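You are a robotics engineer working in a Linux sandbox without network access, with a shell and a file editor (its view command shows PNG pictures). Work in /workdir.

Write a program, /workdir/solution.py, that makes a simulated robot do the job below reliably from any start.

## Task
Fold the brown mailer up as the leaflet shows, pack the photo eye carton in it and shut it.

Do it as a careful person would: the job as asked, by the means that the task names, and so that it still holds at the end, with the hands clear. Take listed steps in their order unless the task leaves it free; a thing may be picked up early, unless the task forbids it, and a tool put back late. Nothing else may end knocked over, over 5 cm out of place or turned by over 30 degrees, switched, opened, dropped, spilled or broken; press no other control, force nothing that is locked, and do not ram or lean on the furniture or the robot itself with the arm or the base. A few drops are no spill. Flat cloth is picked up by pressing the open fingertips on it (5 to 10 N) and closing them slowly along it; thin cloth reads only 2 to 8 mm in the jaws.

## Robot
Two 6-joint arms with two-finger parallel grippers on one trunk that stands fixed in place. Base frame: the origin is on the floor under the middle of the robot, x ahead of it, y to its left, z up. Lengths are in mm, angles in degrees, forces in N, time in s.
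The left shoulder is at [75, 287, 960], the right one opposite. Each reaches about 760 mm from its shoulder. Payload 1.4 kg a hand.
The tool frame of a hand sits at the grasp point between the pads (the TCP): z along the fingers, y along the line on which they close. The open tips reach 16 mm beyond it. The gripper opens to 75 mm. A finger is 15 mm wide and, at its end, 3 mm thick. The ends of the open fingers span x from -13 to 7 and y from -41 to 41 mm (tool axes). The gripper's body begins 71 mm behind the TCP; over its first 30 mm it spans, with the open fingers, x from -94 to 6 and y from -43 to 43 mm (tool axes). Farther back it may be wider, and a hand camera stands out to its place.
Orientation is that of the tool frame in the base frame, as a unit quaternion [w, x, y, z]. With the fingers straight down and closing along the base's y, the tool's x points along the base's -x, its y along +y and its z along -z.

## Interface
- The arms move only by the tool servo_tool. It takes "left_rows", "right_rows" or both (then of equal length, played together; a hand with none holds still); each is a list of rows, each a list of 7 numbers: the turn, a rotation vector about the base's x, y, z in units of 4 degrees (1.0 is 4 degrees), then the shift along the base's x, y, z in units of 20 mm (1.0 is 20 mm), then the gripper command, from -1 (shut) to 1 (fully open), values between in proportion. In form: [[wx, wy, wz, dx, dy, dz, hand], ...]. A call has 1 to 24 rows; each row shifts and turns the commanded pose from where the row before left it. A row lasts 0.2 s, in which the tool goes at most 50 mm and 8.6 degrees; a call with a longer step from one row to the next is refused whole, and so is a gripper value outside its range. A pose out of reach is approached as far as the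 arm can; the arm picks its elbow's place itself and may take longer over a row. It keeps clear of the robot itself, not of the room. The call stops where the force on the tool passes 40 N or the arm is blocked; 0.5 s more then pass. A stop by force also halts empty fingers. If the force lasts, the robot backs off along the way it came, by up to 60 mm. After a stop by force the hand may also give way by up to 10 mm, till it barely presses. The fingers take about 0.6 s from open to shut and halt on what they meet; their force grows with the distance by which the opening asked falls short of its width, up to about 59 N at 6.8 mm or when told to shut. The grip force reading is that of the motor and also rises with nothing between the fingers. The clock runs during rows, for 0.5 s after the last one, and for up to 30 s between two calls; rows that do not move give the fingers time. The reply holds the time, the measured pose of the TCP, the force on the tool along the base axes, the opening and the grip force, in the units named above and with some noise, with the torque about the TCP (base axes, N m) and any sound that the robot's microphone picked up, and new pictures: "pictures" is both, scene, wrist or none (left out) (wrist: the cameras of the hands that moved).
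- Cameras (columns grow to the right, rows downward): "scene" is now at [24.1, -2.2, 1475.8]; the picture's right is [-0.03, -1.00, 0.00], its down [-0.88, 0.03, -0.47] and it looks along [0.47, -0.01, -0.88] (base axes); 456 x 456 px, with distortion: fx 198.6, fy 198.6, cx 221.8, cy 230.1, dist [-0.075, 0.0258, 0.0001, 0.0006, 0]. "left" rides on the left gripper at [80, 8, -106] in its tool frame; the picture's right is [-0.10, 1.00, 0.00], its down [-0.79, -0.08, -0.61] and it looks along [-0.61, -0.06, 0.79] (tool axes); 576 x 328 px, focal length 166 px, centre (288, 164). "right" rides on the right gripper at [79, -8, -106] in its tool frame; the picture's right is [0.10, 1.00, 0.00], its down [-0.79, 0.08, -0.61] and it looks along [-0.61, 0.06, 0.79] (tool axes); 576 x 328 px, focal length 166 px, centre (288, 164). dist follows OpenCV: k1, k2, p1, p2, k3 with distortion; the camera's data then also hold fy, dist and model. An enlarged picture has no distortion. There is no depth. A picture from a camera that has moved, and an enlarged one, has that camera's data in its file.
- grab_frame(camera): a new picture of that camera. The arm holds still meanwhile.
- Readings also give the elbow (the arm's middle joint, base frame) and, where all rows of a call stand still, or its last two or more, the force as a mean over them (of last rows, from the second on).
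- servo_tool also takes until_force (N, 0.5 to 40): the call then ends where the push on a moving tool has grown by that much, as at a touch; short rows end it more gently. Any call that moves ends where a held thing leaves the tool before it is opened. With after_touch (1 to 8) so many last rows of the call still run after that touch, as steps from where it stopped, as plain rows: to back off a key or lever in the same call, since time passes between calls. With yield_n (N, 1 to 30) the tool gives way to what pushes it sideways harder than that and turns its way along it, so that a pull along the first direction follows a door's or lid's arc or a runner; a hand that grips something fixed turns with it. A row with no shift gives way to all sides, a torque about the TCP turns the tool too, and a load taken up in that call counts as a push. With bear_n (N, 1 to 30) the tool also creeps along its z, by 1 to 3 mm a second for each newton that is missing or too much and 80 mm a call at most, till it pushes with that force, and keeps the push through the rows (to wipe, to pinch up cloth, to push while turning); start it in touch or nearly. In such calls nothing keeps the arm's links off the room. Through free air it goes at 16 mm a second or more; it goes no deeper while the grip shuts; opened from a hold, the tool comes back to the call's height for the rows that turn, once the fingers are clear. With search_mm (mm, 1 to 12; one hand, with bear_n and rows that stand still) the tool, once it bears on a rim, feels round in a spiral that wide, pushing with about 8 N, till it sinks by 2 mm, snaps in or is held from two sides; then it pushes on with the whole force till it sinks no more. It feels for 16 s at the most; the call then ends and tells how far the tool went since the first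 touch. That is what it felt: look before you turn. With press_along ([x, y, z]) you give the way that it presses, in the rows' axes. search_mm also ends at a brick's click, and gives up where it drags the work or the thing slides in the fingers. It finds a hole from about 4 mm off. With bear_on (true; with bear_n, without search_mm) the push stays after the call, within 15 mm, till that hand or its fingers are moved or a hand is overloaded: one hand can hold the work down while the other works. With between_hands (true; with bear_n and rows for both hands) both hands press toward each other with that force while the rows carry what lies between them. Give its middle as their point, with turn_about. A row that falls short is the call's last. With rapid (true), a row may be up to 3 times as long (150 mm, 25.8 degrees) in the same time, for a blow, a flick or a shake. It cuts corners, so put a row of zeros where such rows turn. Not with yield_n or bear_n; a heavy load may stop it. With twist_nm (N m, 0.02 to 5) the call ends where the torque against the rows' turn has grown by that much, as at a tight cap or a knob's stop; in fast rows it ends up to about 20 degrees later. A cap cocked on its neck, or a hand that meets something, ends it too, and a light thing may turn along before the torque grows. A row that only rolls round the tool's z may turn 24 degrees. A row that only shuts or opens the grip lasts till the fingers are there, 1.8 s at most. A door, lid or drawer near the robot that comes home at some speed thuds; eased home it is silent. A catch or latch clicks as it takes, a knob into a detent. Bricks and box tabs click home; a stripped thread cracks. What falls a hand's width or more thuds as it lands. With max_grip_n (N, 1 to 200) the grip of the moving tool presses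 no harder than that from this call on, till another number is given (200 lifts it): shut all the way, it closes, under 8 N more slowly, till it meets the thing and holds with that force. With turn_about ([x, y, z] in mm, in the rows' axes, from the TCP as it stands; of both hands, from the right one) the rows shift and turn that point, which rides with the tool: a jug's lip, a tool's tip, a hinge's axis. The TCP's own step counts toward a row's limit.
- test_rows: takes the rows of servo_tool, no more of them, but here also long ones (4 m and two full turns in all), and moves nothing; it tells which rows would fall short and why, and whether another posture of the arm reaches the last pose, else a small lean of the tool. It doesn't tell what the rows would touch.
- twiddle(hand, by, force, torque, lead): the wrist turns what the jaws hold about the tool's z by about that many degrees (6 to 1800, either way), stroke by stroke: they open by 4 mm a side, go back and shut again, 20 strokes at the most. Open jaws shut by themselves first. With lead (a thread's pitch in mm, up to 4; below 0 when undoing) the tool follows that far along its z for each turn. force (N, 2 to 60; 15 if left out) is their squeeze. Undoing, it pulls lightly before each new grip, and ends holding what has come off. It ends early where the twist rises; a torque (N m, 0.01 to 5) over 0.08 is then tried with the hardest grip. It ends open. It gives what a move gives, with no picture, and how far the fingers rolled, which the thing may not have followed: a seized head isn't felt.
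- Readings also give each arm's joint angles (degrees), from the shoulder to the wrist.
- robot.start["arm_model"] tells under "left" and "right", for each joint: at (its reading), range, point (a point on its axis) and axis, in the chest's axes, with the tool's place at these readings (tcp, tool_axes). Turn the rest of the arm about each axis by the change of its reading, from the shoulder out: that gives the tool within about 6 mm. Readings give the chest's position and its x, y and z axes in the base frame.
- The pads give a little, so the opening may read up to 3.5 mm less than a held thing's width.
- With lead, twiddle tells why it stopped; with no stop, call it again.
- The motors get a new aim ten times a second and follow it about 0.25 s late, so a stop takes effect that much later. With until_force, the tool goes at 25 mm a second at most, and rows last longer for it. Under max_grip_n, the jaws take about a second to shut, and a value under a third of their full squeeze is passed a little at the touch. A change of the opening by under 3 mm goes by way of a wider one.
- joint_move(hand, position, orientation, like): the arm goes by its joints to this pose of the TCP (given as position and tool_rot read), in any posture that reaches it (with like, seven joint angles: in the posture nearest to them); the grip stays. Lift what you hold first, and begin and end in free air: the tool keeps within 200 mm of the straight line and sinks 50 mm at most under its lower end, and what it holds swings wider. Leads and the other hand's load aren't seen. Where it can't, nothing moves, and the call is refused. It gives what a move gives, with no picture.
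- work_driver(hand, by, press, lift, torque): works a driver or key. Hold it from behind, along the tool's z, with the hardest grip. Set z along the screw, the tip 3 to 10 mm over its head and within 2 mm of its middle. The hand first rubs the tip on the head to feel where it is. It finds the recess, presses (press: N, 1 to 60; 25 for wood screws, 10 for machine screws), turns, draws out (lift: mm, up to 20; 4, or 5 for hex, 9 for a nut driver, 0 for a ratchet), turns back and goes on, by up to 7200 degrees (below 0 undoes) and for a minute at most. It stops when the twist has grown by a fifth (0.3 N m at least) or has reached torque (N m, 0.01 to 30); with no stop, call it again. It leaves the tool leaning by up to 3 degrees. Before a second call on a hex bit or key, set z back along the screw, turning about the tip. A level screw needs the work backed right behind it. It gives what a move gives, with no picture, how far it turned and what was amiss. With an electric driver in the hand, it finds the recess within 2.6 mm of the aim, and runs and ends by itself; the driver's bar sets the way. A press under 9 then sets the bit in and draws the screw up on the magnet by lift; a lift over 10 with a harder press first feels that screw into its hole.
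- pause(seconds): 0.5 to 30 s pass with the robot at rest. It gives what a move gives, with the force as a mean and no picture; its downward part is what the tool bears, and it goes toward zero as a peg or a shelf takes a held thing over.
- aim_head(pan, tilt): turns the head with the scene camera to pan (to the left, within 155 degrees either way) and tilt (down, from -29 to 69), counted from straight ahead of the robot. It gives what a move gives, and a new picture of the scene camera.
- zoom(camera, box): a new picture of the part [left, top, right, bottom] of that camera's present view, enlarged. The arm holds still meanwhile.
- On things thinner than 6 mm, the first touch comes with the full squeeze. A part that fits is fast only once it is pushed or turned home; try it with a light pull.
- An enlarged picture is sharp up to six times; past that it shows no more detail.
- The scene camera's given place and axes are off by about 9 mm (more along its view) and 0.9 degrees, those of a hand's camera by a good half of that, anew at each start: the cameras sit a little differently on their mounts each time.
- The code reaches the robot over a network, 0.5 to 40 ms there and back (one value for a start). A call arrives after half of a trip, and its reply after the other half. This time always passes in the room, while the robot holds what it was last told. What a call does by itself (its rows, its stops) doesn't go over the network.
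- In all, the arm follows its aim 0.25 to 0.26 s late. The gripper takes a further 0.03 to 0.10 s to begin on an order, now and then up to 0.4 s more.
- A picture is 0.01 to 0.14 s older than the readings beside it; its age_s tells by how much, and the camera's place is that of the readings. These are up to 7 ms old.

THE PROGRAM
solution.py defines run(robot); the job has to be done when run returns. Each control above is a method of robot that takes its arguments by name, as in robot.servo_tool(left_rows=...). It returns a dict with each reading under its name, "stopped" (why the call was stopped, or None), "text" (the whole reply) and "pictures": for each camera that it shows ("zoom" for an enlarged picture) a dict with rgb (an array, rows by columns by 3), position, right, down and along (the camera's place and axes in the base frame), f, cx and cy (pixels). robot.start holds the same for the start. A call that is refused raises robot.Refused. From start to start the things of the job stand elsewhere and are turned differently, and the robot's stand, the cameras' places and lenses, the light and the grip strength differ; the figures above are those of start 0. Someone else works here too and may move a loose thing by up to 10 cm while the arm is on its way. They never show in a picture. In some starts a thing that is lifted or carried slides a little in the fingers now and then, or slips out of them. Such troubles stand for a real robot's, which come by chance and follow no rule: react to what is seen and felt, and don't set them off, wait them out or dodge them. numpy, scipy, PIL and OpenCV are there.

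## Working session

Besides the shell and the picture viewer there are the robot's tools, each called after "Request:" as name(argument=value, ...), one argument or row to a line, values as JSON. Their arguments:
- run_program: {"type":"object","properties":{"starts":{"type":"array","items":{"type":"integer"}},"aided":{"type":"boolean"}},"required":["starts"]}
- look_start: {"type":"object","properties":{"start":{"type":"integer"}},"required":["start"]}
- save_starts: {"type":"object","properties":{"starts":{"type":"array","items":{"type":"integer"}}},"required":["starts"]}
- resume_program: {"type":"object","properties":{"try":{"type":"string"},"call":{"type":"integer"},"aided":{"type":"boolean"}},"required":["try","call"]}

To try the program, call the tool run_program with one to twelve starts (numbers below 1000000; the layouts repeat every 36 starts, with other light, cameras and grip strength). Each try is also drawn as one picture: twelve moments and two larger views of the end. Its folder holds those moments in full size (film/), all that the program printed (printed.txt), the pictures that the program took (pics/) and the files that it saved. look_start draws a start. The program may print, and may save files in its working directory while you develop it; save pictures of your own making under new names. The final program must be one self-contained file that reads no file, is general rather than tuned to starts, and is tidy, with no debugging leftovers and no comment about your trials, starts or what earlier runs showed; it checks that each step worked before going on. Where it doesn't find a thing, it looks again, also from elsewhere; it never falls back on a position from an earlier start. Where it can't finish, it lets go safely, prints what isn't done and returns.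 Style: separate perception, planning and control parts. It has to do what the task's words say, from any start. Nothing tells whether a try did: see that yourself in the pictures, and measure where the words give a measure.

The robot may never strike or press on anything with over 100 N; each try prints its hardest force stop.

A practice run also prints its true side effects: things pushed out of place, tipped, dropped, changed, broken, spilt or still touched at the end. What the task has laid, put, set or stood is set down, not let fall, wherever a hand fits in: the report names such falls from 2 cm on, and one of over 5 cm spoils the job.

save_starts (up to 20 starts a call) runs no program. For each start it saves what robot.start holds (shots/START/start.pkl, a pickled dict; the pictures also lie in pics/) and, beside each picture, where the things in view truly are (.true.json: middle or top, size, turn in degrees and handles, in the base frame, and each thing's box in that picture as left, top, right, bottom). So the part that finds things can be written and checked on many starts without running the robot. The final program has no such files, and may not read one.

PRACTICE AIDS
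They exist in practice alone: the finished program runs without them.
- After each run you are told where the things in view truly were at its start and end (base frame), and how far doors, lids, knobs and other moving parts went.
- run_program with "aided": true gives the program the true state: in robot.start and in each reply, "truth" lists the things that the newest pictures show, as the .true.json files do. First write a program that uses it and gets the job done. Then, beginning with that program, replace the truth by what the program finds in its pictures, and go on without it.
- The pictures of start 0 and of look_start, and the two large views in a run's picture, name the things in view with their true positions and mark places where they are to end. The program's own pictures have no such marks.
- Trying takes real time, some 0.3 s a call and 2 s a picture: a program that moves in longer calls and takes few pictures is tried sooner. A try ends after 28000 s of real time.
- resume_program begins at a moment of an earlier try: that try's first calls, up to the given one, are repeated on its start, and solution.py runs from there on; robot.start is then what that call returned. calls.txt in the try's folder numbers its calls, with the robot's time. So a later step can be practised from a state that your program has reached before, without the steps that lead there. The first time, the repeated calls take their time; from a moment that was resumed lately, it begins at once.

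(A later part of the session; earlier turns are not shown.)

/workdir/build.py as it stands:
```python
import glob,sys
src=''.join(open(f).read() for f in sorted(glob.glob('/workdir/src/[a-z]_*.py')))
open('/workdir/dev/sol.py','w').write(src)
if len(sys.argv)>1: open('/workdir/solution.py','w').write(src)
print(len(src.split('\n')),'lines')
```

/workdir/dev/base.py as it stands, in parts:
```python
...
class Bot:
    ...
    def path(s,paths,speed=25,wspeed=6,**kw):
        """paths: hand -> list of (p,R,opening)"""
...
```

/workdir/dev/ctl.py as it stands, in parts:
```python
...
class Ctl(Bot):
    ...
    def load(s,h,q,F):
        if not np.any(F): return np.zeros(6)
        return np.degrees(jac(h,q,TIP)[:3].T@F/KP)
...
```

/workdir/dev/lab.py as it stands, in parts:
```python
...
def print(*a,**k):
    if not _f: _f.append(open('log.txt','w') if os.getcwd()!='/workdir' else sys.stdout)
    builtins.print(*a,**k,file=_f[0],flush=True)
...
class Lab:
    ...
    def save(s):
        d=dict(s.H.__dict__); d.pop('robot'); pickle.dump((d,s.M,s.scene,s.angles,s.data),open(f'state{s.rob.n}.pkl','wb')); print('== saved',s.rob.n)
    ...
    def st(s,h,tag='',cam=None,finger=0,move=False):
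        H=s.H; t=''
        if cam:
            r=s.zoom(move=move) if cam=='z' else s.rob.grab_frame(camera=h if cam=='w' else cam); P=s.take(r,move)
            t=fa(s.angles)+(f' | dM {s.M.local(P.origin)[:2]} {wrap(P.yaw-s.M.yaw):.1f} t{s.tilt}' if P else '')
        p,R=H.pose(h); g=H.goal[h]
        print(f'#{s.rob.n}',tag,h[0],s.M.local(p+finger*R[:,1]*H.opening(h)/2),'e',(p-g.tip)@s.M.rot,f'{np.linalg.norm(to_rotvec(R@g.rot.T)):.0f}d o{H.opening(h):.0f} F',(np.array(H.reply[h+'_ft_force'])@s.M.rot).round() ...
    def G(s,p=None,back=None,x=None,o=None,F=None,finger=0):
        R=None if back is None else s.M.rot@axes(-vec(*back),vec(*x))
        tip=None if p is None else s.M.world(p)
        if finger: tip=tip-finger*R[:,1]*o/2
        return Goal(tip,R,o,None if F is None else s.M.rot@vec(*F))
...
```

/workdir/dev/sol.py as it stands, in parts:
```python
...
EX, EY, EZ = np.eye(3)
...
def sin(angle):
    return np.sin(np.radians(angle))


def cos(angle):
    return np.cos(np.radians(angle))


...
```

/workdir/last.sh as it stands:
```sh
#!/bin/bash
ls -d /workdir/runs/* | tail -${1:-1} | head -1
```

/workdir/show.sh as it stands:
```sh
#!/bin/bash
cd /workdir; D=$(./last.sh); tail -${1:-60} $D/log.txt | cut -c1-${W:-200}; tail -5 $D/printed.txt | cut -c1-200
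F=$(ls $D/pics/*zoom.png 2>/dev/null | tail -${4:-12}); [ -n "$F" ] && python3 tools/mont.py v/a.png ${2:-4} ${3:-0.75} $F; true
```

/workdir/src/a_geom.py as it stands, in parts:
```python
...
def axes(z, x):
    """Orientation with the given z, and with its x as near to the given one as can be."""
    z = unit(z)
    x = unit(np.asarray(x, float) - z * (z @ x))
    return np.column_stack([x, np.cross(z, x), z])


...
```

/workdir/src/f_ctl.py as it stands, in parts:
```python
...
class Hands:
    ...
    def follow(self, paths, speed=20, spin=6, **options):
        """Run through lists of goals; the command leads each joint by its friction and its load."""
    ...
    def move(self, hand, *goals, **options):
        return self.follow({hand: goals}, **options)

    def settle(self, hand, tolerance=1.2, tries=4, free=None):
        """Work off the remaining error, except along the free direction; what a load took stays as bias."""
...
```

```bash
cd /workdir; cat src/d_see.py src/f_ctl.py dev/lab.py; cat runs/021_start14/solution.py
```

```text
# -------------------------------------------------------------------------------- perception

class View:
    """A picture together with the best known pose of its camera."""

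    def __init__(self, picture):
        self.rgb = picture['rgb']
        self.position = np.array(picture['position'], float)
        self.rot = axes(picture['along'], np.array(picture['right'], float))
        self.focal = vec(picture['f'], picture.get('fy') or picture['f'])
        self.centre = vec(picture['cx'], picture['cy']) - 0.5
        self.dist = picture.get('dist')
        self.colours()

    def colours(self):
        """Balance the colours on the grey of the table, then mark card and gripper."""
        smooth = cv2.GaussianBlur(self.rgb.astype(np.float32), (0, 0), 0.7)
        light = smooth.mean(2)
        warmth = (smooth[..., 0] + 8) / (smooth[..., 2] + 8)
        bright = light > 0.6 * np.percentile(light, 97)
        coolest = np.percentile(warmth[bright], 8)
        grey = np.median(smooth[bright & (warmth < 1.12 * coolest) & (warmth > 0.95 * coolest)], 0)
        self.tint = smooth / grey
        red, green, blue = self.tint.transpose(2, 0, 1)
        self.light, self.chroma = self.tint.mean(2), red - blue
        self.strength = self.chroma / (red + 0.05)
        self.hue = (green - blue) / np.maximum(self.chroma, 1e-3)
        self.brown = ((self.strength > 0.15) & (self.strength < 0.72) & (self.hue > 0.25) & (self.hue < 0.95)
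                      & (self.light > 0.22))
        dark = ((self.light < 0.56) & (self.strength < 0.15)).astype(np.uint8)
        self.dark = cv2.morphologyEx(dark, cv2.MORPH_OPEN, np.ones((5, 5), np.uint8)) > 0

    def nudge(self, change):
        self.position = self.position + change[:3]
        self.rot = from_rotvec(change[3:]) @ self.rot

    def depth(self, points):
        return (points - self.position) @ self.rot[:, 2]

    def pixels(self, points, change=None):
        position, rot = self.position, self.rot
        if change is not None:
            position, rot = position + change[:3], from_rotvec(change[3:]) @ rot
        seen = (np.asarray(points, float) - position) @ rot
        flat = seen[..., :2] / np.maximum(seen[..., 2:], 1.0)
        if self.dist is not None:
            r2 = np.minimum((flat**2).sum(-1, keepdims=True), 4.0)
            flat = flat * (1 + self.dist[0] * r2 + self.dist[1] * r2**2)
        return self.centre + self.focal * flat

    def inside(self, pixels, border=3):
        return ((pixels >= border) & (pixels < vec(*self.light.shape[::-1]) - 1 - border)).all(-1)


def sample(image, pixels):
    grid = np.asarray(pixels, np.float32).reshape(len(pixels), -1, 2)
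    values = cv2.remap(image.astype(np.float32), grid, None, cv2.INTER_LINEAR, borderMode=cv2.BORDER_REPLICATE)
    return values.reshape(pixels.shape[:-1] + image.shape[2:])


def peak(response, steps, reach):
    """Offset and height of the best response in each row, favouring the near ones."""
    best = np.argmax(response * (1 - 0.5 * (steps / reach) ** 2), 1).clip(1, len(steps) - 2)
    before, at, after = (response[np.arange(len(best)), best + k] for k in (-1, 0, 1))
    fine = np.clip(0.5 * (before - after) / np.minimum(before - 2 * at + after, -1e-6), -1, 1)
    return steps[best] + (steps[1] - steps[0]) * fine, at


def match_outline(view, points, outward, change, reach):
    """Where the card ends along the normal of each outline point of the flat blank."""
    pixels = view.pixels(points, change)
    along = unit(view.pixels(points + 0.5 * np.cross(EZ, outward), change) - pixels)
    normal = view.pixels(points + 0.5 * outward, change) - pixels
    normal = unit(normal - along * (normal * along).sum(1, keepdims=True))
    steps = np.arange(-reach - 1, reach + 1.01, 0.5)
    line = pixels[:, None] + steps[:, None] * normal[:, None]
    chroma = sample(view.chroma, line)
    drop, steps, line = chroma[:, :-4] - chroma[:, 4:], steps[2:-2], line[:, 2:-2]
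    drop[sample(view.dark, line + 3 * normal[:, None]) > 0.1] = 0
    drop[sample(view.brown, line - 2 * normal[:, None]) < 0.5] = 0
    offset, height = peak(drop, steps, reach)
    found = (view.depth(points) > 30) & view.inside(pixels) & (height > 0.05) & (sample(view.dark, pixels) < 0.5)
    return (pixels + offset[:, None] * normal)[found], normal[found], found


def robust_step(misfit, values, centre, spread, scale, share):
    """One reweighted Gauss-Newton step; gives the new values and their information matrix."""
    residual = misfit(values)
    slope = np.array([(misfit(values + 0.01 * e) - residual) / 0.01 for e in np.eye(len(values))]).T
    weight = share / (1 + (residual / scale) ** 2) ** 2 / scale**2
    information = slope.T @ (weight[:, None] * slope) + np.diag(spread**-2.0)
    pull = slope.T @ (weight * residual) + (values - centre) / spread**2
    return values - np.linalg.solve(information, pull), information


def locate_camera(view, place):
    """Correct a view's pose by the outline of the flat blank; gives its covariance, or None."""
    rim = RIM[RIM[:, 5] < 0]
    points = place.world(np.c_[rim[:, 1:3], np.full(len(rim), 2 * HALF)])
    outward = np.c_[rim[:, 3:5], np.zeros(len(rim))] @ place.rot.T
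    change, spread = np.zeros(6), vec(15, 15, 15, 4, 4, 4)
    for reach in (30, 24, 16, 10, 6, 4, 2.5, 2, 2):
        targets, normals, found = match_outline(view, points, outward, change, reach)
        if found.sum() < 40:
            return None

        def misfit(values):
            return ((view.pixels(points[found], values) - targets) * normals).sum(1)

        for _ in range(3):
            change, information = robust_step(misfit, change, 0, spread, reach / 4, 0.25 if reach < 5 else 0.05)
    if (np.abs(misfit(change)) < 0.7).sum() < 110:
        return None
    view.nudge(change)
    return np.linalg.inv(information)


# ----------------------------------------------------------------------------------- control

Goal = namedtuple('Goal', 'tip rot opening force', defaults=(None,) * 4)
NO_FORCE = np.zeros(3)


class Hands:
    """Moves the fingertips along true paths in spite of soft, sticky joints."""

    def __init__(self, robot):
        self.robot, self.reply = robot, robot.start
        self.arms, self.command, self.goal, self.bias = {}, {}, {}, {}
        for hand in HANDS:
            points = robot.start['arm_model'][hand]['point']
            self.arms[hand] = Arm(hand, vec(*points[0][:2], points[1][2]) + robot.start['chest position'])
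            self.restart(hand, self.opening(hand))

    def restart(self, hand, opening):
        """Take the present pose as the command, as the robot does at the start and after a stop."""
        self.command[hand] = *self.read_pose(hand), opening
        self.goal[hand] = Goal(*self.pose(hand), opening, NO_FORCE)
        self.bias[hand] = np.zeros(6)

    def read_pose(self, hand):
        w, x, y, z = self.reply[hand + '_tool_rot']
        rot = Rotation.from_quat([x, y, z, w]).as_matrix()
        return self.reply[hand + '_position'] + rot @ TIP, rot

    def joints(self, hand):
        return self.arms[hand].inverse(*self.read_pose(hand))[0]

    def lead(self, hand):
        return self.arms[hand].inverse(*self.command[hand][:2])[0] - self.joints(hand)

    def pose(self, hand):
        return self.arms[hand].true_pose(self.joints(hand), self.lead(hand))

    def tip(self, hand):
        return self.pose(hand)[0]

    def opening(self, hand):
        return self.reply[hand + '_opening']

    def send(self, steps, **options):
        """Play lists of (joint command, opening), one list for each hand and all of one length."""
        poses = {hand: [self.command[hand]] for hand in steps}
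        for step in zip(*steps.values()):
            ends = {hand: (*self.arms[hand].forward(np.clip(q, Arm.LOW + 0.5, Arm.HIGH - 0.5)), opening)
                    for hand, (q, opening) in zip(steps, step)}
            count = max(self.pieces(poses[hand][-1], ends[hand], 44, 8) for hand in steps)
            for hand in steps:
                (tip0, rot0, open0), (tip1, rot1, open1) = poses[hand][-1], ends[hand]
                poses[hand] += [(tip0 + (tip1 - tip0) * s, blend(rot0, rot1, s), open0 + (open1 - open0) * s)
                                for s in np.arange(1, count + 1) / count]
        total = len(next(iter(poses.values()))) - 1
        for first in range(0, total, 24):
            batch = {hand: path[first:first + 25] for hand, path in poses.items()}
            rows = {hand + '_rows': [self.row(a, b) for a, b in zip(path, path[1:])] for hand, path in batch.items()}
            self.reply = self.robot.servo_tool(**rows, pictures='none', **options)
            for hand, path in batch.items():
                self.command[hand] = path[-1]
            if self.reply['stopped']:
                for hand in steps:
                    self.restart(hand, self.command[hand][2])
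                return False
        return True

    @staticmethod
    def pieces(start, end, length, angle):
        return int(np.ceil(max(np.linalg.norm(end[0] - start[0]) / length,
                               np.linalg.norm(to_rotvec(end[1] @ start[1].T)) / angle, 1)))

    @staticmethod
    def row(start, end):
        shift = end[0] - end[1] @ TIP - start[0] + start[1] @ TIP
        return [*map(float, to_rotvec(end[1] @ start[1].T) / 4), *map(float, shift / 20),
                float(np.clip(end[2] / 37.5 - 1, -1, 1))]

    def follow(self, paths, speed=20, spin=6, **options):
        """Run through lists of goals; the command leads each joint by its friction and its load."""
        steps = {hand: [] for hand in paths}
        last = {hand: self.arms[hand].readings(*self.pose(hand))[0] for hand in paths}
        for index in range(max(map(len, paths.values()))):
            ends = {hand: Goal(*(old if new is None else new
                                 for old, new in zip(self.goal[hand], path[min(index, len(path) - 1)])))
                    for hand, path in paths.items()}
            count = max(max(self.pieces(self.goal[hand], end, speed, spin),
                            int(np.linalg.norm(end.force - self.goal[hand].force) / 4))
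                        for hand, end in ends.items())
            for hand, end in ends.items():
                arm, start = self.arms[hand], self.goal[hand]
                for s in np.arange(1, count + 1) / count:
                    q, _ = arm.readings(start.tip + (end.tip - start.tip) * s, blend(start.rot, end.rot, s))
                    lead = (Arm.FRICTION + Arm.PLAY) * np.tanh((q - last[hand]) / 0.12) + self.bias[hand]
                    lead += arm.give(q, start.force + (end.force - start.force) * s)
                    steps[hand].append((q + lead, start.opening + (end.opening - start.opening) * s))
                    last[hand] = q
                self.goal[hand] = end
        return self.send(steps, **options)

    def move(self, hand, *goals, **options):
        return self.follow({hand: goals}, **options)

    def settle(self, hand, tolerance=1.2, tries=4, free=None):
        """Work off the remaining error, except along the free direction; what a load took stays as bias."""
        arm, goal = self.arms[hand], self.goal[hand]
        for attempt in range(tries + 1):
            tip, rot = self.pose(hand)
            error = goal.tip - tip
            if free is not None:
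                error -= free * (error @ free)
            if np.linalg.norm(error) < tolerance or attempt == tries:
                return np.linalg.norm(error)
            q = self.joints(hand)
            missing = arm.readings(tip + error, goal.rot)[0] - arm.readings(tip, rot)[0]
            load = arm.give(q, goal.force)
            lead, way = self.lead(hand) - load - self.bias[hand], np.sign(missing)
            loaded = lead * way > 1.3 * Arm.FRICTION
            self.bias[hand] = self.bias[hand] + np.where(loaded, lead - 1.3 * Arm.FRICTION * way, 0)
            lead = np.where(lead * way > 0.6 * Arm.FRICTION, way * np.minimum(lead * way, 1.3 * Arm.FRICTION),
                            0.85 * Arm.FRICTION * way)
            lead = np.where(np.abs(missing) > 0.08, missing + lead, 0.5 * (self.lead(hand) - load - self.bias[hand]))
            self.send({hand: [(q + lead + load + self.bias[hand], goal.opening)]})

    def hand_view(self, hand):
        """A picture of the hand's camera, and the camera's nominal pose on the tool."""
        view = View(self.robot.grab_frame(camera=hand)['pictures'][hand])
        tip, rot = self.read_pose(hand)
        mount = (view.position - tip) @ rot, rot.T @ view.rot
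        view.position, view.rot = self.arms[hand].camera_pose(self.joints(hand), self.lead(hand), mount)
        return view, mount
import sys,pickle,glob,os,time,builtins
import sol
from sol import *
np.set_printoptions(precision=1,suppress=True,linewidth=200)
_f=[]
def print(*a,**k):
    if not _f: _f.append(open('log.txt','w') if os.getcwd()!='/workdir' else sys.stdout)
    builtins.print(*a,**k,file=_f[0],flush=True)
sol.print=print
TN={'left outer wall':'left outer','left wall top':'left top','left inner wall':'left inner','right outer wall':'right outer','right wall top':'right top','right inner wall':'right inner','front wall':'front','back wall':'back','lid':'lid','tuck flap':'flap','left lid wing':'left wing','right lid wing':'right wing','left front ear':'left front ear','right front ear':'right front ear','left back ear':'left back ear','right back ear':'right back ear'}
AB=dict(zip(TN.values(),'Lo Lt Li Ro Rt Ri F B lid flap Lw Rw LF RF LB RB'.split()))
def truth(r): return {t['name']:t for t in r.get('truth',[])}
def tangles(r):
    T=truth(r); return {a:T['brown mailer '+k]['now'] for k,a in TN.items() if 'brown mailer '+k in T}
def tplace(r):
    T=truth(r); m=T.get('brown mailer')
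    if m is None: return None
    A=[(0,0)];B=[m['centre'][:2]]
    for k,v in(('left outer wall',(-93,0)),('right outer wall',(93,0)),('front wall',(0,-56.5)),('back wall',(0,56.5))):
        t=T.get('brown mailer '+k)
        if t: A.append(v);B.append(t['pivot'][:2])
    A=np.array(A,float);B=np.array(B,float); a=A-A.mean(0);b=B-B.mean(0)
    y=np.radians(m['yaw']); s=(a[:,0]*b[:,1]-a[:,1]*b[:,0]).sum()+4000*np.sin(y); c=(a*b).sum()+4000*np.cos(y)
    yaw=np.degrees(np.arctan2(s,c)); return Place(*(B.mean(0)-turn(EZ,yaw)[:2,:2]@A.mean(0)),yaw)
def extra(r): return [l for l in r['text'].split('\n') if not l.startswith(('left_','right_','chest','head','time','left joints','right joints','stops so far'))]
def fa(a): return ' '.join(f'{AB[k]}={v:.0f}' for k,v in a.items() if abs(v)>1.5)
class Rob:
    """counts calls"""
    def __init__(s,robot,n=0): s._r=robot; s.n=n; s.start=robot.start; s.Refused=robot.Refused; s.last=robot.start
    def __getattr__(s,k):
        f=getattr(s._r,k)
        def g(**a):
            r=f(**a); s.n+=1; s.last=r
            if k=='servo_tool':
                e=extra(r)
                if r['stopped'] or e: print(f'   #{s.n} !',r['stopped'],*[x[:150] for x in e])
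            return r
        return g
class Lab:
    def __init__(s,robot,run=None,n=0):
        s.rob=Rob(robot,n); s.angles={}; s.data={}
        if run is None:
            s.H=Hands(s.rob); s.M=tplace(robot.start); s.scene=View(robot.start['pictures']['scene'])
        else:
            d,s.M,s.scene,s.angles,s.data=pickle.load(open(glob.glob(f'/workdir/runs/{run}*/state{n}.pkl')[0],'rb'))
            s.H=Hands.__new__(Hands); s.H.__dict__.update(d); s.H.robot=s.rob
        old=Arm.readings
        def readings(a,tip,rot):
            q,m=old(a,tip,rot)
            if m<0 and s.rob.n!=s.warned: s.warned=s.rob.n; print('   IK!',a.sign,s.M.local(tip),q,f'{m:.1f}')
            return q,m
        s.warned=-1; Arm.readings=readings
    def save(s):
        d=dict(s.H.__dict__); d.pop('robot'); pickle.dump((d,s.M,s.scene,s.angles,s.data),open(f'state{s.rob.n}.pkl','wb')); print('== saved',s.rob.n)
    def take(s,r,move):
        s.angles.update(tangles(r)); P=tplace(r)
        if P is not None:
            s.P=P; s.tilt=truth(r)['brown mailer'].get('tilt')
            if move: s.M=P
        return P
    def zoom(s,p=(0,0,40),size=330,move=False):
        P=s.M.world(p); u,v=s.scene.pixels(P); h=size/2*s.scene.focal[0]/s.scene.depth(P)
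        r=s.rob.zoom(camera='scene',box=[int(u-h),int(v-h),int(u+h),int(v+h)]); s.take(r,move); return r
    def st(s,h,tag='',cam=None,finger=0,move=False):
        H=s.H; t=''
        if cam:
            r=s.zoom(move=move) if cam=='z' else s.rob.grab_frame(camera=h if cam=='w' else cam); P=s.take(r,move)
            t=fa(s.angles)+(f' | dM {s.M.local(P.origin)[:2]} {wrap(P.yaw-s.M.yaw):.1f} t{s.tilt}' if P else '')
        p,R=H.pose(h); g=H.goal[h]
        print(f'#{s.rob.n}',tag,h[0],s.M.local(p+finger*R[:,1]*H.opening(h)/2),'e',(p-g.tip)@s.M.rot,f'{np.linalg.norm(to_rotvec(R@g.rot.T)):.0f}d o{H.opening(h):.0f} F',(np.array(H.reply[h+'_ft_force'])@s.M.rot).round(),t)
    def G(s,p=None,back=None,x=None,o=None,F=None,finger=0):
        R=None if back is None else s.M.rot@axes(-vec(*back),vec(*x))
        tip=None if p is None else s.M.world(p)
        if finger: tip=tip-finger*R[:,1]*o/2
        return Goal(tip,R,o,None if F is None else s.M.rot@vec(*F))
    def calibrate(s):
        H=s.H; R0=axes(-EZ,-EX); park={'left':vec(230,480,930),'right':vec(250,-450,930)}
        H.follow({h:[Goal(park[h],R0,0)] for h in HANDS},speed=35)
        for h in HANDS:
            a=H.arms[h]; c=s.M.world((0,20,0)); rad=unit((c-a.shoulder)*[1,1,0]); tan=np.cross(EZ,rad); r0=(c-a.shoulder)@rad
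            for out,side,roll,dr,dt,z in((30,0,0,0,0,120),(12,25,70,-40,-50,70),(45,0,85,30,60,70),(12,-25,-70,-40,50,70),(45,0,-85,30,-60,70),(10,0,0,-30,0,50)):
                R=axes(-EZ+rad*np.tan(np.radians(out))+tan*np.tan(np.radians(side)),-rad)@turn(EZ,roll)
                p=c+rad*(np.clip(r0+dr,330,460 if out<20 else 560)-r0)+tan*dt+EZ*z
                H.move(h,Goal(p,R),speed=35,spin=7); H.move(h,Goal())
                v,mount=H.hand_view(h); C=locate_camera(v,s.M)
                if C is None: print('cal fail'); continue
                W=np.linalg.inv(np.linalg.cholesky(C+np.diag(vec(.5,.5,.4,.09,.09,.08)**2)))
                chi=a.learn(Sighting(H.joints(h),H.lead(h),mount,v.position,v.rot,W))
            print(h,a.errors,f'{chi:.1f}')
            H.move(h,Goal(p+EZ*100),Goal(park[h],R0),speed=35)
import sys; sys.path.insert(0,'/workdir/dev')
from lab import *
def run(robot):
    L=Lab(robot); H=L.H; G=L.G
    L.calibrate(); L.save()
    fs=1 if (axes(-EZ,-EY)[:,1]@-EX)>0 else -1
    def sc(x,z,t,F,y=77,o=75): return G((x,y,z),(-sin(t),0,cos(t)),(0,-1,0),o,(F,0,0),finger=fs)
    hb=(.3,-.5,.8)
    H.follow({'right':[G((25,10,110),hb,(0,-1,0),0),G((25,10,30))],'left':[sc(-150,110,6,0),sc(-150,25,6,0)]},speed=35)
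    H.settle('right',2); H.move('right',G((25,10,6)),speed=8); H.move('right',G(F=(0,0,-16))); L.st('right','hold','z')
    H.settle('left',2); H.move('left',sc(-150,-1,6,0),speed=6); L.st('left','down',finger=fs); L.save()
    H.move('left',sc(-142,-1,6,0),sc(-142,-1,6,5),speed=3); L.st('left','push','w',fs)
    for a,t,F in((6,6,5),(14,8,5),(25,14,4),(40,22,3),(55,25,2),(70,20,1),(85,10,1)):
        x,z=-90-52*cos(a),52*sin(a)-2-max(0,a-40)*.3
        H.move('left',sc(x,z,t,F),speed=4,spin=3); L.st('left',f'{x:.0f} {z:.0f}','z' if a in(25,55,85) else 'w',fs)
    L.save()
```

```bash
cd /workdir; ls runs | tail -5; ls shots/14 shots/14/pics; cat tools/mont.py; cat runs/021_start14/log.txt | cut -c1-200
```

```text
018_start16
019_start16
020_start16
021_start14
022_start14
shots/14:
pics
start.pkl

shots/14/pics:
000_left.json
000_left.png
000_left.true.json
000_right.json
000_right.png
000_right.true.json
000_scene.json
000_scene.png
000_scene.true.json
import sys,cv2,numpy as np
def mont(files,out,cols,scale=1.0,labels=None):
    ims=[cv2.imread(f) if isinstance(f,str) else f for f in files]
    ims=[cv2.resize(i,None,fx=scale,fy=scale,interpolation=cv2.INTER_CUBIC if scale>1 else cv2.INTER_AREA) for i in ims]
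    h=max(i.shape[0] for i in ims);w=max(i.shape[1] for i in ims)
    rows=(len(ims)+cols-1)//cols
    M=np.zeros((rows*h,cols*w,3),np.uint8)
    for k,i in enumerate(ims):
        i=i.copy()
        l=labels[k] if labels else (files[k][-28:] if isinstance(files[k],str) else str(k))
        cv2.putText(i,l,(3,12),0,0.4,(0,255,255),1)
        M[k//cols*h:k//cols*h+i.shape[0],k%cols*w:k%cols*w+i.shape[1]]=i
    cv2.imwrite(out,M)
if __name__=='__main__':
    mont(sys.argv[4:],sys.argv[1],int(sys.argv[2]),float(sys.argv[3]))
left [-0.   0.2 -0.2  2.   0.  -2.2 -1.  -1.6 -2.1  0.   0.1  0.3  7.3 -2.1 -5.  -0.1 -1.   0.1] 0.4
right [-0.   0.1 -0.3 -1.3 -0.7 -2.6  1.6  0.1  8.   0.2 -0.1 -0.3 -4.   0.9  1.5 -0.1 -0.6 -0.1] 0.2
== saved 41
   #45 ! stopped in row 4 (right hand): the arm was blocked (hand on something outside); the commanded pose is now the measured one stops so far: 1 stopped in row 4 (right hand): the arm was blocked (
#46 hold r [23.4 13.9  6.1] e [0. 0. 0.] 0d o0 F [ 1. -1.  5.]  | dM [ 0.4 -0.1] 0.0 t0
   #47 ! None stops so far: 1
   #48 ! None stops so far: 1
#48 down l [-148.3   80.9    6.4] e [1.4 3.7 7.3] 1d o74 F [ 1. -0.  2.] 
== saved 48
   #49 ! None stops so far: 1
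#50 push l [-121.4   85.4    8.5] e [20.   7.7 11.7] 4d o74 F [ 0. -0. -1.]  | dM [-0.2  0. ] 0.0 t0
   #51 ! None stops so far: 1
#52 -142 3 l [-116.3   84.3    9.5] e [24.7  6.6  8.8] 5d o74 F [-0.  0. -3.]  | dM [-0.2  0.2] 0.0 t0
   #53 ! None stops so far: 1
#54 -140 11 l [-111.2   85.1   19.5] e [28.4  7.3 12.1] 5d o74 F [ 3.  5. -2.]  | dM [-0.4  0.3] -0.1 t0
   #55 ! None stops so far: 1
#56 -137 20 l [-115.4   84.    27.8] e [20.8  6.3 10. ] 4d o74 F [ 2.  6. -1.]  | dM [-0.4  0.3] -0.1 t0
   #57 ! None stops so far: 1
#58 -130 31 l [-114.6   81.9   39.2] e [14.3  4.2  9. ] 3d o74 F [ 2.  3. -2.]  | dM [-0.4  0.3] -0.1 t0
   #59 ! None stops so far: 1
#60 -120 36 l [-107.4   81.9   42.7] e [11.8  4.2  7.3] 2d o74 F [ 1.  6. -2.]  | dM [-0.4  0.3] -0.1 t0
   #61 ! None stops so far: 1
#62 -108 38 l [-99.1  81.8  46.9] e [8.1 4.3 9.8] 2d o74 F [-2. -6.  1.]  | dM [-0.4  0.3] -0.1 t0
   #63 ! None stops so far: 1
#64 -95 36 l [-85.6  81.1  45.2] e [8.5 3.6 9.9] 2d o74 F [-3. -5.  1.]  | dM [-0.4  0.3] -0.1 t0
== saved 64
```

View /workdir/start0/pics/000_scene.png

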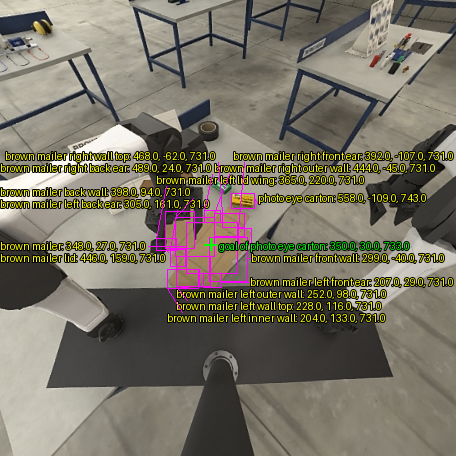

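```bash
cd /workdir; grep -h -i "reach" runs/*/log.txt runs/*/printed.txt runs/*/calls.txt | cut -c1-420 | sort | uniq -c | sort -rn | head -12; head -5 runs/021_start14/calls.txt | cut -c1-300; cat runs/022_start14/log.txt | cut -c1-220 | head -40
```

```text
      1 left hand out of reach, approached as far as the arm can: row 5 (row 5: joint 4 at its end (1 is at the shoulder); short by 32.0 mm and 0.0 degrees)
      1 55 (1, 0, 0) [ 56.1  38.8 125.5 -22.2  90.7 -87.9] every row is in reach
      1 55 (0, -1, 0) [ 49.6  39.2 114.6 -11.5  87.   -3.3] every row is in reach
      1 55 (-1, 0, 0) [ 42.   40.3 122.1 -19.3  82.7  80.4] every row is in reach
      1 45 (1, 0, 0) [ 56.1  41.9 133.7 -43.4  90.7 -87.8] right hand would fall short: row 11, 12 (row 11: the arm would meet the robot's body; short by 3.0 mm and 1.0 degrees; no clear posture reaches the last pose from here; it does with the tool turned by [-12.0, 9.0, 1.0] degrees about the base axes)
      1 45 (0, -1, 0) [ 49.   38.4 125.4 -31.5  85.8  -2.8] every row is in reach
      1 45 (-1, 0, 0) [ 41.   42.9 130.2 -39.9  80.2  81.3] every row is in reach
      1 37 (1, 0, 0) [ 56.1  47.2 138.  -61.   90.8 -87.6] right hand would fall short: row 3, 4, 5, 6, 7, 8, 9, 10, 11, 12 (row 3: the arm would meet the robot's body; short by 9.0 mm and 2.0 degrees; no clear posture reaches the last pose from here; it does with the tool turned by [-12.0, 9.0, 1.0] degrees about the base axes)
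      1 37 (0, -1, 0) [ 48.6  40.5 132.3 -48.5  84.8  -2.2] every row is in reach
      1 37 (-1, 0, 0) [ 40.2  47.8 134.6 -57.   78.2  82.5] every row is in reach
      1 0 820 camright right hand would fall short: row 23 (row 23: the arm would meet the robot's body; short by 5.0 mm and 0.0 degrees; no clear posture reaches the last pose from here)
      1 0 820 camback every row is in reach
1 2.6 s servo_tool
2 5.9 s servo_tool
3 6.6 s servo_tool
4 6.6 s grab_frame
5 9.6 s servo_tool
6 lag 61.0 [-0.4  2.8  2.3  4.1  0.7 -0.1] est [-0.3  2.8  1.7  5.6  1.6 -0.8] [-0.5, 0.7, 8.3] [22.9 12.1  6.1] | left [-0.1  0.6  0.9 -1.  -0.2  0. ] [ 0.1  0.2  0.3  0.1 -0.7  0.1]
9 lag 60.0 [-0.1  2.   1.3  7.2  1.1 -0.3] est [-0.3  2.3  1.5  5.3  1.4 -0.6] [-0.3, 0.7, 6.4] [23.8 12.4  6.1] | left [-0.1  0.5  0.9 -1.1 -0.1  0.1] [-0.   0.3  0.4 -0.4 -0.4  0.3]
12 lag 84.0 [ 0.   3.4  2.   8.8  0.5 -1.3] est [ 0.1  3.   2.   7.2  0.7 -1. ] [0.8, 0.5, 8.3] [24.8 10.8  4.8] | left [-0.   0.6  0.9 -1.1 -0.1  0.1] [ 0.1  0.1  0.1 -0.1 -0.8  0.2]
   #51 ! stopped in row 1 (right hand): the arm was blocked (hand on something outside); the commanded pose is now the measured one stopped in row 1 (right hand): the arm was blocked (hand on something outside); the comm
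15 lag 0.0 [0. 0. 0. 0. 0. 0.] est [ 0.1  1.   0.3  0.6  0.3 -0.3] [-0.9, -1.4, 3.7] [23.1 12.7  6.4] | left [-0.1  0.5  1.  -1.2 -0.1  0.1] [-0.   0.1  0.1 -0.3  0.4 -0.3]
6 lag 31.0 [ 0.2  3.  -0.1  1.6  0.5 -0.5] est [-0.2  1.5 -0.1 -5.6  1.6  0.2] [-4.0, -3.4, 6.8] [26.2  9.2  4.3] | left [ 0. -0. -0.  0.  0.  0.] [ 0.   0.   0.2  1.5 -0.4  0.3]
9 lag 41.0 [ 0.   3.5  0.4  2.   0.5 -0.3] est [-0.2  2.2  0.5 -3.2  1.8 -0.1] [-3.0, -2.1, 8.0] [26.5  9.1  3.9] | left [ 0. -0. -0.  0.  0.  0.] [ 0.  -0.  -0.1 -0.3 -0.2  0.1]
12 lag 52.0 [ 0.1  4.1  1.   2.4  0.6 -0.4] est [ 0.   3.2  1.1 -2.9  1.4 -0.3] [-2.7, -2.8, 11.2] [27.5  9.4  3.7] | left [ 0. -0. -0.  0.  0.  0.] [ 0.1 -0.1 -0.2 -0.4 -0.4  0. ]
15 lag 58.0 [ 0.2  4.3  1.8  1.9  1.1 -0.7] est [ 0.4  3.9  2.1  2.   0.6 -0.3] [0.9, -0.8, 11.6] [26.3  8.6  3.4] | left [ 0. -0. -0.  0.  0.  0.] [ 0.1 -0.1 -0.2 -1.  -0.3  0.1]
18 lag 69.0 [ 0.1  4.5  2.7  2.3  1.7 -0.8] est [-0.1  4.8  2.8  4.2  2.1 -1.1] [0.7, 1.3, 13.8] [28.   9.5  3.2] | left [ 0. -0. -0.  0.  0.  0.] [-0.2 -0.  -0.1 -0.8  1.  -0.3]
21 lag 81.0 [ 0.2  5.6  2.9  2.9  1.4 -0.9] est [ 0.4  5.1  2.3 -0.2  1.4 -0.3] [-0.9, -2.6, 16.3] [27.4  8.   2.3] | left [ 0. -0. -0.  0.  0.  0.] [ 0.1  0.  -0.1 -0.8 -0.4  0.2]
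24 lag 94.0 [-0.1  6.3  3.6  3.3  1.8 -1. ] est [-0.1  5.9  3.   1.6  2.7 -1. ] [-1.1, -0.4, 18.2] [28.3  7.7  2. ] | left [ 0. -0. -0.  0.  0.  0.] [ 0.1 -0.1 -0.   0.3 -0.5  0.3]
ight_ft_force: [-8.0, -8.7, 17.4]
right_mean force: [-4.78, -5.0, 11.42]
right_still pressing with: 18
right_torque: [-0.04, 0.0, 0.05]
right_opening: 0.1
right_grasp_force: 37.0
right_joint angles: [44.5, 47.4, 0.0, 106.9, -17.0, 91.9, 42.9]
right_elbow: [209.8, -149.8, 1141.3]
right joints allow a turn about the tool's z of: [70.0, -160.0]
chest position: [-0.2, 0.0, 960.2]
chest axes: [[1.0, 0.0, 0.0003], [0.0, 1.0, 0.0002], [-0.0003, -0.0002, 1.0]]
head pan, tilt: [6.0, 63.8]
stops so far: 1
#71 bear r [ 5.2 33.8  4.4] e [-19.8  23.8  -0.6] 8d o0 F [ 7. -9. 17.] 
[-0.   4.3  0.4  0.4  2.4  0. ] [ 0.  -2.4  1.   9.   0.7  0.1]
#72 bear r [ 3.2 35.8  4.4] e [-21.8  25.8  -0.6] 8d o0 F [  8. -10.  19.] 
[ 0.2  4.9  0.6  1.4  2.  -0.2]
#73 after r [ 2.6 37.2  4.2] e [-22.4  27.2  -0.8] 8d o0 F [ 6. -7. 16.] 
[ 0.1  4.1  0.8  2.4  1.5 -0.2]
#74 after r [ 3.2 37.8  5.6] e [-21.8  27.8   0.6] 8d o0 F [ 0. -2.  7.] 
[-0.4  2.1  1.   3.6  1.6 -0.7]
```

```bash
cd /workdir; grep -h -i "out of reach" -r runs/ --include=*.txt | cut -c1-400 | head; grep -l "out of reach" -r runs --include=*.txt; python3 - <<'E'
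import pickle
s=pickle.load(open('shots/14/start.pkl','rb'))
print(s.keys()); print(s['text'][:1500])
import json
t=json.load(open('shots/14/pics/000_scene.true.json'))['things']
for x in t: print({k:v for k,v in x.items() if k!='box'})
E
```

```text
   #49 ! None right hand out of reach, approached as far as the arm can: row 1 (row 1: the arm would meet the robot's body; short by 19.0 mm and 3.0 degrees)
left hand out of reach, approached as far as the arm can: row 5 (row 5: joint 4 at its end (1 is at the shoulder); short by 32.0 mm and 0.0 degrees)
runs/019_start16/log.txt
runs/003_start3/printed.txt
dict_keys(['stopped', 'text', 'time', 'left_position', 'left_tool_rot', 'left_ft_force', 'left_torque', 'left_opening', 'left_grasp_force', 'left_joint angles', 'left_elbow', 'right_position', 'right_tool_rot', 'right_ft_force', 'right_torque', 'right_opening', 'right_grasp_force', 'right_joint angles', 'right_elbow', 'chest position', 'chest axes', 'head pan, tilt', 'pictures', 'arm_model'])
time: 0.0
left_position: [300.9, 148.1, 985.7]
left_tool_rot: [0.006, 0.003, 1.0, 0.002]
left_ft_force: [0.3, 0.3, -0.1]
left_torque: [-0.02, 0.01, -0.03]
left_opening: 75.4
left_grasp_force: 0.1
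left_joint angles: [28.4, 10.7, 0.0, 91.5, 77.4, 90.6, 28.0]
left_elbow: [118.6, 268.4, 1218.3]
right_position: [337.3, -512.3, 942.9]
right_tool_rot: [0.004, 0.005, 1.0, -0.004]
right_ft_force: [0.3, 0.8, -0.3]
right_torque: [0.03, 0.01, 0.03]
right_opening: 75.0
right_grasp_force: 0.1
right_joint angles: [-33.4, 25.0, 0.0, 82.4, 72.1, 90.2, -32.8]
right_elbow: [168.3, -374.5, 1200.1]
chest position: [0.0, 0.1, 960.2]
chest axes: [[1.0, 0.0, 0.0], [0.0, 1.0, 0.0], [0.0, 0.0, 1.0]]
head pan, tilt: [6.0, 63.8]
{'name': 'brown mailer', 'centre': [382.0, 86.0, 731.0], 'size': [186.0, 113.0, 3.0], 'yaw': -81.0, 'tilt': 0, 'foot_top_z': [730.0, 733.0]}
{'name': 'photo eye carton', 'centre': [549.0, -175.0, 743.0], 'size': [95.0, 48.0, 26.0], 'yaw': 117.0, 'tilt': 0, 'foot_top_z': [730.0, 756.0]}
{'name': 'brown mailer inside', 'top': [386.0, 86.0, 733.0], 'size': [142.0, 86.0], 'yaw': -81.0}
{'name': 'brown mailer left front ear', 'centre': [283.0, 185.0, 731.0], 'handles': [[284.0, 205.0, 731.0]], 'moves': 'turns', 'axis': [0.99, 0.16, 0.0], 'pivot': [285.0, 161.0, 731.0], 'now': -0.0, 'shut_open': [90.0, 0.0]}
{'name': 'brown mailer front wall', 'centre': [301.0, 72.0, 731.0], 'moves': 'turns', 'axis': [-0.16, 0.99, 0.0], 'pivot': [327.0, 76.0, 731.0], 'now': 0.0, 'shut_open': [90.0, 0.0]}
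{'name': 'brown mailer left outer wall', 'centre': [363.0, 204.0, 731.0], 'moves': 'turns', 'axis': [0.99, 0.16, 0.0], 'pivot': [367.0, 178.0, 731.0], 'now': -0.0, 'shut_open': [90.0, 0.0]}
{'name': 'brown mailer left wall top', 'centre': [358.0, 233.0, 731.0], 'moves': 'turns', 'axis': [0.99, 0.16, 0.0], 'pivot': [359.0, 230.0, 731.0], 'now': 0.0, 'shut_open': [90.0, 0.0]}
{'name': 'brown mailer left inner wall', 'centre': [353.0, 262.0, 731.0], 'handles': [[350.0, 280.0, 731.0]], 'moves': 'turns', 'axis': [0.99, 0.16, 0.0], 'pivot': [357.0, 237.0, 731.0], 'now': 0.0, 'shut_open': [90.0, 0.0]}
{'name': 'brown mailer left back ear', 'centre': [444.0, 212.0, 731.0], 'handles': [[437.0, 231.0, 731.0]], 'moves': 'turns', 'axis': [0.99, 0.16, 0.0], 'pivot': [450.0, 188.0, 731.0], 'now': 0.0, 'shut_open': [90.0, 0.0]}
{'name': 'brown mailer back wall', 'centre': [465.0, 99.0, 731.0], 'moves': 'turns', 'axis': [0.16, -0.99, 0.0], 'pivot': [438.0, 95.0, 731.0], 'now': -0.0, 'shut_open': [90.0, 0.0]}
{'name': 'brown mailer right front ear', 'centre': [321.0, -41.0, 731.0], 'handles': [[328.0, -60.0, 731.0]], 'moves': 'turns', 'axis': [-0.99, -0.16, 0.0], 'pivot': [315.0, -17.0, 731.0], 'now': -0.0, 'shut_open': [90.0, 0.0]}
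{'name': 'brown mailer right outer wall', 'centre': [402.0, -33.0, 731.0], 'moves': 'turns', 'axis': [-0.99, -0.16, 0.0], 'pivot': [398.0, -7.0, 731.0], 'now': -0.0, 'shut_open': [90.0, 0.0]}
{'name': 'brown mailer left lid wing', 'centre': [529.0, 212.0, 731.0], 'handles': [[539.0, 231.0, 731.0]], 'moves': 'turns', 'axis': [0.99, 0.16, 0.0], 'pivot': [530.0, 193.0, 731.0], 'now': 0.0, 'shut_open': [90.0, 0.0]}
{'name': 'brown mailer right wall top', 'centre': [407.0, -62.0, 731.0], 'moves': 'turns', 'axis': [-0.99, -0.16, 0.0], 'pivot': [406.0, -59.0, 731.0], 'now': 0.0, 'shut_open': [90.0, 0.0]}
{'name': 'brown mailer right back ear', 'centre': [482.0, -14.0, 731.0], 'handles': [[481.0, -34.0, 731.0]], 'moves': 'turns', 'axis': [-0.99, -0.16, 0.0], 'pivot': [480.0, 10.0, 731.0], 'now': 0.0, 'shut_open': [90.0, 0.0]}
{'name': 'brown mailer lid', 'centre': [545.0, 112.0, 731.0], 'moves': 'turns', 'axis': [0.16, -0.99, 0.0], 'pivot': [491.0, 103.0, 731.0], 'now': -0.0, 'shut_open': [90.0, 0.0]}
```

```bash
cd /workdir; python3 - <<'E'
import re
p='src/f_ctl.py'; s=open(p).read()
s=s.replace("""            if self.reply['stopped']:
                for hand in steps:
""","""            if self.reply['stopped'] or "robot's body" in self.reply['text']:
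                for hand in steps:
""")
open(p,'w').write(s)
E
python3 build.py
cat > solution.py <<'E'
import sys; sys.path.insert(0,'/workdir/dev')
from lab import *
def run(robot):
    L=Lab(robot,'021',41); H=L.H; G=L.G
    fs=1 if (axes(-EZ,-EY)[:,1]@-EX)>0 else -1
    def sc(x,z,t,F,y=77,o=75): return G((x,y,z),(-sin(t),0,cos(t)),(0,-1,0),o,(F,0,0),finger=fs)
    hb=(.2,-.2,.95)
    H.follow({'right':[G((35,25,110),hb,(1,0,0),0),G((35,25,30))],'left':[sc(-150,110,6,0),sc(-150,25,6,0)]},speed=35)
    H.settle('right',2); H.move('right',G((35,25,4)),speed=8); H.move('right',G(F=(0,0,-18))); L.st('right','hold','z')
    H.settle('left',2); L.st('left','above',finger=fs); print(H.bias['left']); H.move('left',sc(-150,-1,6,0),speed=6); L.st('left','down',finger=fs); L.save()
    H.move('left',sc(-142,-1,6,0),sc(-142,-1,6,5),speed=3); L.st('left','push','w',fs)
    for a,t,F in((6,6,5),(14,8,5),(25,14,4),(40,22,3),(55,25,2),(70,20,1),(85,10,1)):
        x,z=-90-52*cos(a),52*sin(a)-2-max(0,a-40)*.3
        H.move('left',sc(x,z,t,F),speed=4,spin=3); L.st('left',f'{x:.0f} {z:.0f}','z' if a in(25,55,85) else 'w',fs)
    L.save()
E
```

```text
540 lines
```

Request:
resume_program(
  try="runs/021_start14",
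  call=41,
  aided=true,
)

```text
start 14: the program ran to its end; ended at 84 s after 27 calls; force stops 0; side effects: mailer is still touched; picture: runs/023_start14/film.png
truly, at the start (base frame, mm): brown mailer middle [382.0, 86.0, 731.0], turned -81.0 degrees; photo eye carton middle [549.0, -175.0, 743.0], turned 117.0 degrees; brown mailer inside top [386.0, 86.0, 733.0], turned -81.0 degrees; brown mailer left front ear middle [283.0, 185.0, 731.0], turned to -0.0 degrees (shut 90.0, open 0.0); brown mailer front wall middle [301.0, 72.0, 731.0], turned to 0.0 degrees (shut 90.0, open 0.0); brown mailer left outer wall middle [363.0, 204.0, 731.0], turned to -0.0 degrees (shut 90.0, open 0.0); brown mailer left wall top middle [358.0, 233.0, 731.0], turned to 0.0 degrees (shut 90.0, open 0.0); brown mailer left inner wall middle [353.0, 262.0, 731.0], turned to 0.0 degrees (shut 90.0, open 0.0); brown mailer left back ear middle [444.0, 212.0, 731.0], turned to 0.0 degrees (shut 90.0, open 0.0); brown mailer back wall middle [465.0, 99.0, 731.0], turned to -0.0 degrees (shut 90.0, open 0.0); brown mailer right front ear middle [321.0, -41.0, 731.0], turned to -0.0 degrees (shut 90.0, open 0.0); brown mailer right outer wall middle [402.0, -33.0, 731.0], turned to -0.0 degrees (shut 90.0, open 0.0); brown mailer left lid wing middle [529.0, 212.0, 731.0], turned to 0.0 degrees (shut 90.0, open 0.0); brown mailer right wall top middle [407.0, -62.0, 731.0], turned to 0.0 degrees (shut 90.0, open 0.0); brown mailer right back ear middle [482.0, -14.0, 731.0], turned to 0.0 degrees (shut 90.0, open 0.0); brown mailer lid middle [545.0, 112.0, 731.0], turned to -0.0 degrees (shut 90.0, open 0.0)
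truly, at the end (base frame, mm): brown mailer middle [382.0, 85.0, 731.0], turned -81.0 degrees; photo eye carton middle [549.0, -175.0, 743.0], turned 117.0 degrees; brown mailer inside top [386.0, 86.0, 733.0], turned -81.0 degrees; brown mailer back wall middle [465.0, 99.0, 731.0], turned to 0.0 degrees (shut 90.0, open 0.0); brown mailer left back ear middle [444.0, 212.0, 732.0], turned to 0.5 degrees (shut 90.0, open 0.0); brown mailer right outer wall middle [402.0, -33.0, 731.0], turned to 0.0 degrees (shut 90.0, open 0.0); brown mailer right back ear middle [482.0, -14.0, 731.0], turned to 0.0 degrees (shut 90.0, open 0.0); brown mailer front wall middle [301.0, 72.0, 732.0], turned to 0.0 degrees (shut 90.0, open 0.0); brown mailer left outer wall middle [363.0, 204.0, 731.0], turned to 0.0 degrees (shut 90.0, open 0.0); brown mailer right wall top middle [407.0, -62.0, 732.0], turned to -0.0 degrees (shut 90.0, open 0.0); brown mailer left lid wing middle [529.0, 212.0, 732.0], turned to -0.0 degrees (shut 90.0, open 0.0); brown mailer lid middle [545.0, 112.0, 732.0], turned to -0.0 degrees (shut 90.0, open 0.0); brown mailer right front ear middle [321.0, -41.0, 732.0], turned to 0.0 degrees (shut 90.0, open 0.0); brown mailer left wall top middle [358.0, 233.0, 732.0], turned to -0.0 degrees (shut 90.0, open 0.0); brown mailer right inner wall middle [412.0, -91.0, 732.0], turned to -0.0 degrees (shut 90.0, open 0.0); brown mailer left inner wall middle [353.0, 262.0, 732.0], turned to -0.0 degrees (shut 90.0, open 0.0)
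truly, parts that move: brown mailer left front ear turns from 90 (shut) to 0 (open) degrees: -0 at the start, -0 to -0 on the way, -0 at the end; brown mailer front wall turns from 90 (shut) to 0 (open) degrees: 0 at the start, 0 to 0 on the way, 0 at the end; brown mailer left outer wall turns from 90 (shut) to 0 (open) degrees: -0 at the start, -0 to -0 on the way, 0 at the end; brown mailer left wall top turns from 90 (shut) to 0 (open) degrees: 0 at the start, 0 to 0 on the way, -0 at the end; brown mailer left inner wall turns from 90 (shut) to 0 (open) degrees: 0 at the start, 0 to 0 on the way, -0 at the end; brown mailer left back ear turns from 90 (shut) to 0 (open) degrees: 0 at the start, 0 to 0.5 on the way, 0.5 at the end; brown mailer back wall turns from 90 (shut) to 0 (open) degrees: -0 at the start, -0 to -0 on the way, 0 at the end; brown mailer right front ear turns from 90 (shut) to 0 (open) degrees: -0 at the start, -0 to -0 on the way, 0 at the end
```

```bash
cd /workdir; ./show.sh 40 4 0.75
```

```text
#48 hold r [35.5 23.5  1.9] e [ 0.5 -1.5 -2.1] 0d o0 F [ 2. -3. 16.]  | dM [0. 0.] 0.0 t0
#51 above l [-150.2   77.2   26.5] e [-0.3  0.2  1.5] 0d o75 F [-1. -4.  1.] 
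[ 0.  -0.3  0.5  0.   0.   0. ]
#52 down l [-151.4   72.8   -0.3] e [-1.5 -4.3  0.5] 0d o75 F [-0.  1.  2.] 
== saved 52
#54 push l [-140.3   74.4    0.1] e [ 1.6 -2.5  1.3] 0d o75 F [-4.  0.  1.]  | dM [0. 0.] 0.0 t0
#56 -142 3 l [-140.1   74.2    1. ] e [ 1.5 -2.7 -2.2] 0d o75 F [-4. -0. -2.]  | dM [0. 0.] 0.0 t0
#58 -140 11 l [-124.1   74.4   11.7] e [15.7 -2.8  3.7] 4d o75 F [ 0.  5. -2.]  | dM [ 0.2 -0. ] 0.0 t0
#60 -137 20 l [-119.2   76.7   21.1] e [17.2 -0.7  3.2] 3d o75 F [ 2.  5. -2.]  | dM [ 0.2 -0. ] 0.0 t0
#62 -130 31 l [-117.6   75.    32.6] e [11.5 -2.2  2.4] 2d o75 F [ 1.  5. -2.]  | dM [ 0.2 -0. ] 0.0 t0
#64 -120 36 l [-110.6   74.7   35.9] e [ 8.7 -2.4  0.4] 1d o75 F [ 0.  6. -2.]  | dM [ 0.2 -0. ] 0.0 t0
#66 -108 38 l [-101.9   73.7   40.3] e [ 5.3 -3.5  3.2] 1d o75 F [-2. -5. -0.]  | dM [ 0.2 -0. ] 0.0 t0
#68 -95 36 l [-88.   74.1  36.1] e [ 6.1 -3.3  0.8] 2d o75 F [-3. -6.  0.]  | dM [ 0.2 -0. ] 0.0 t0
== saved 68
```

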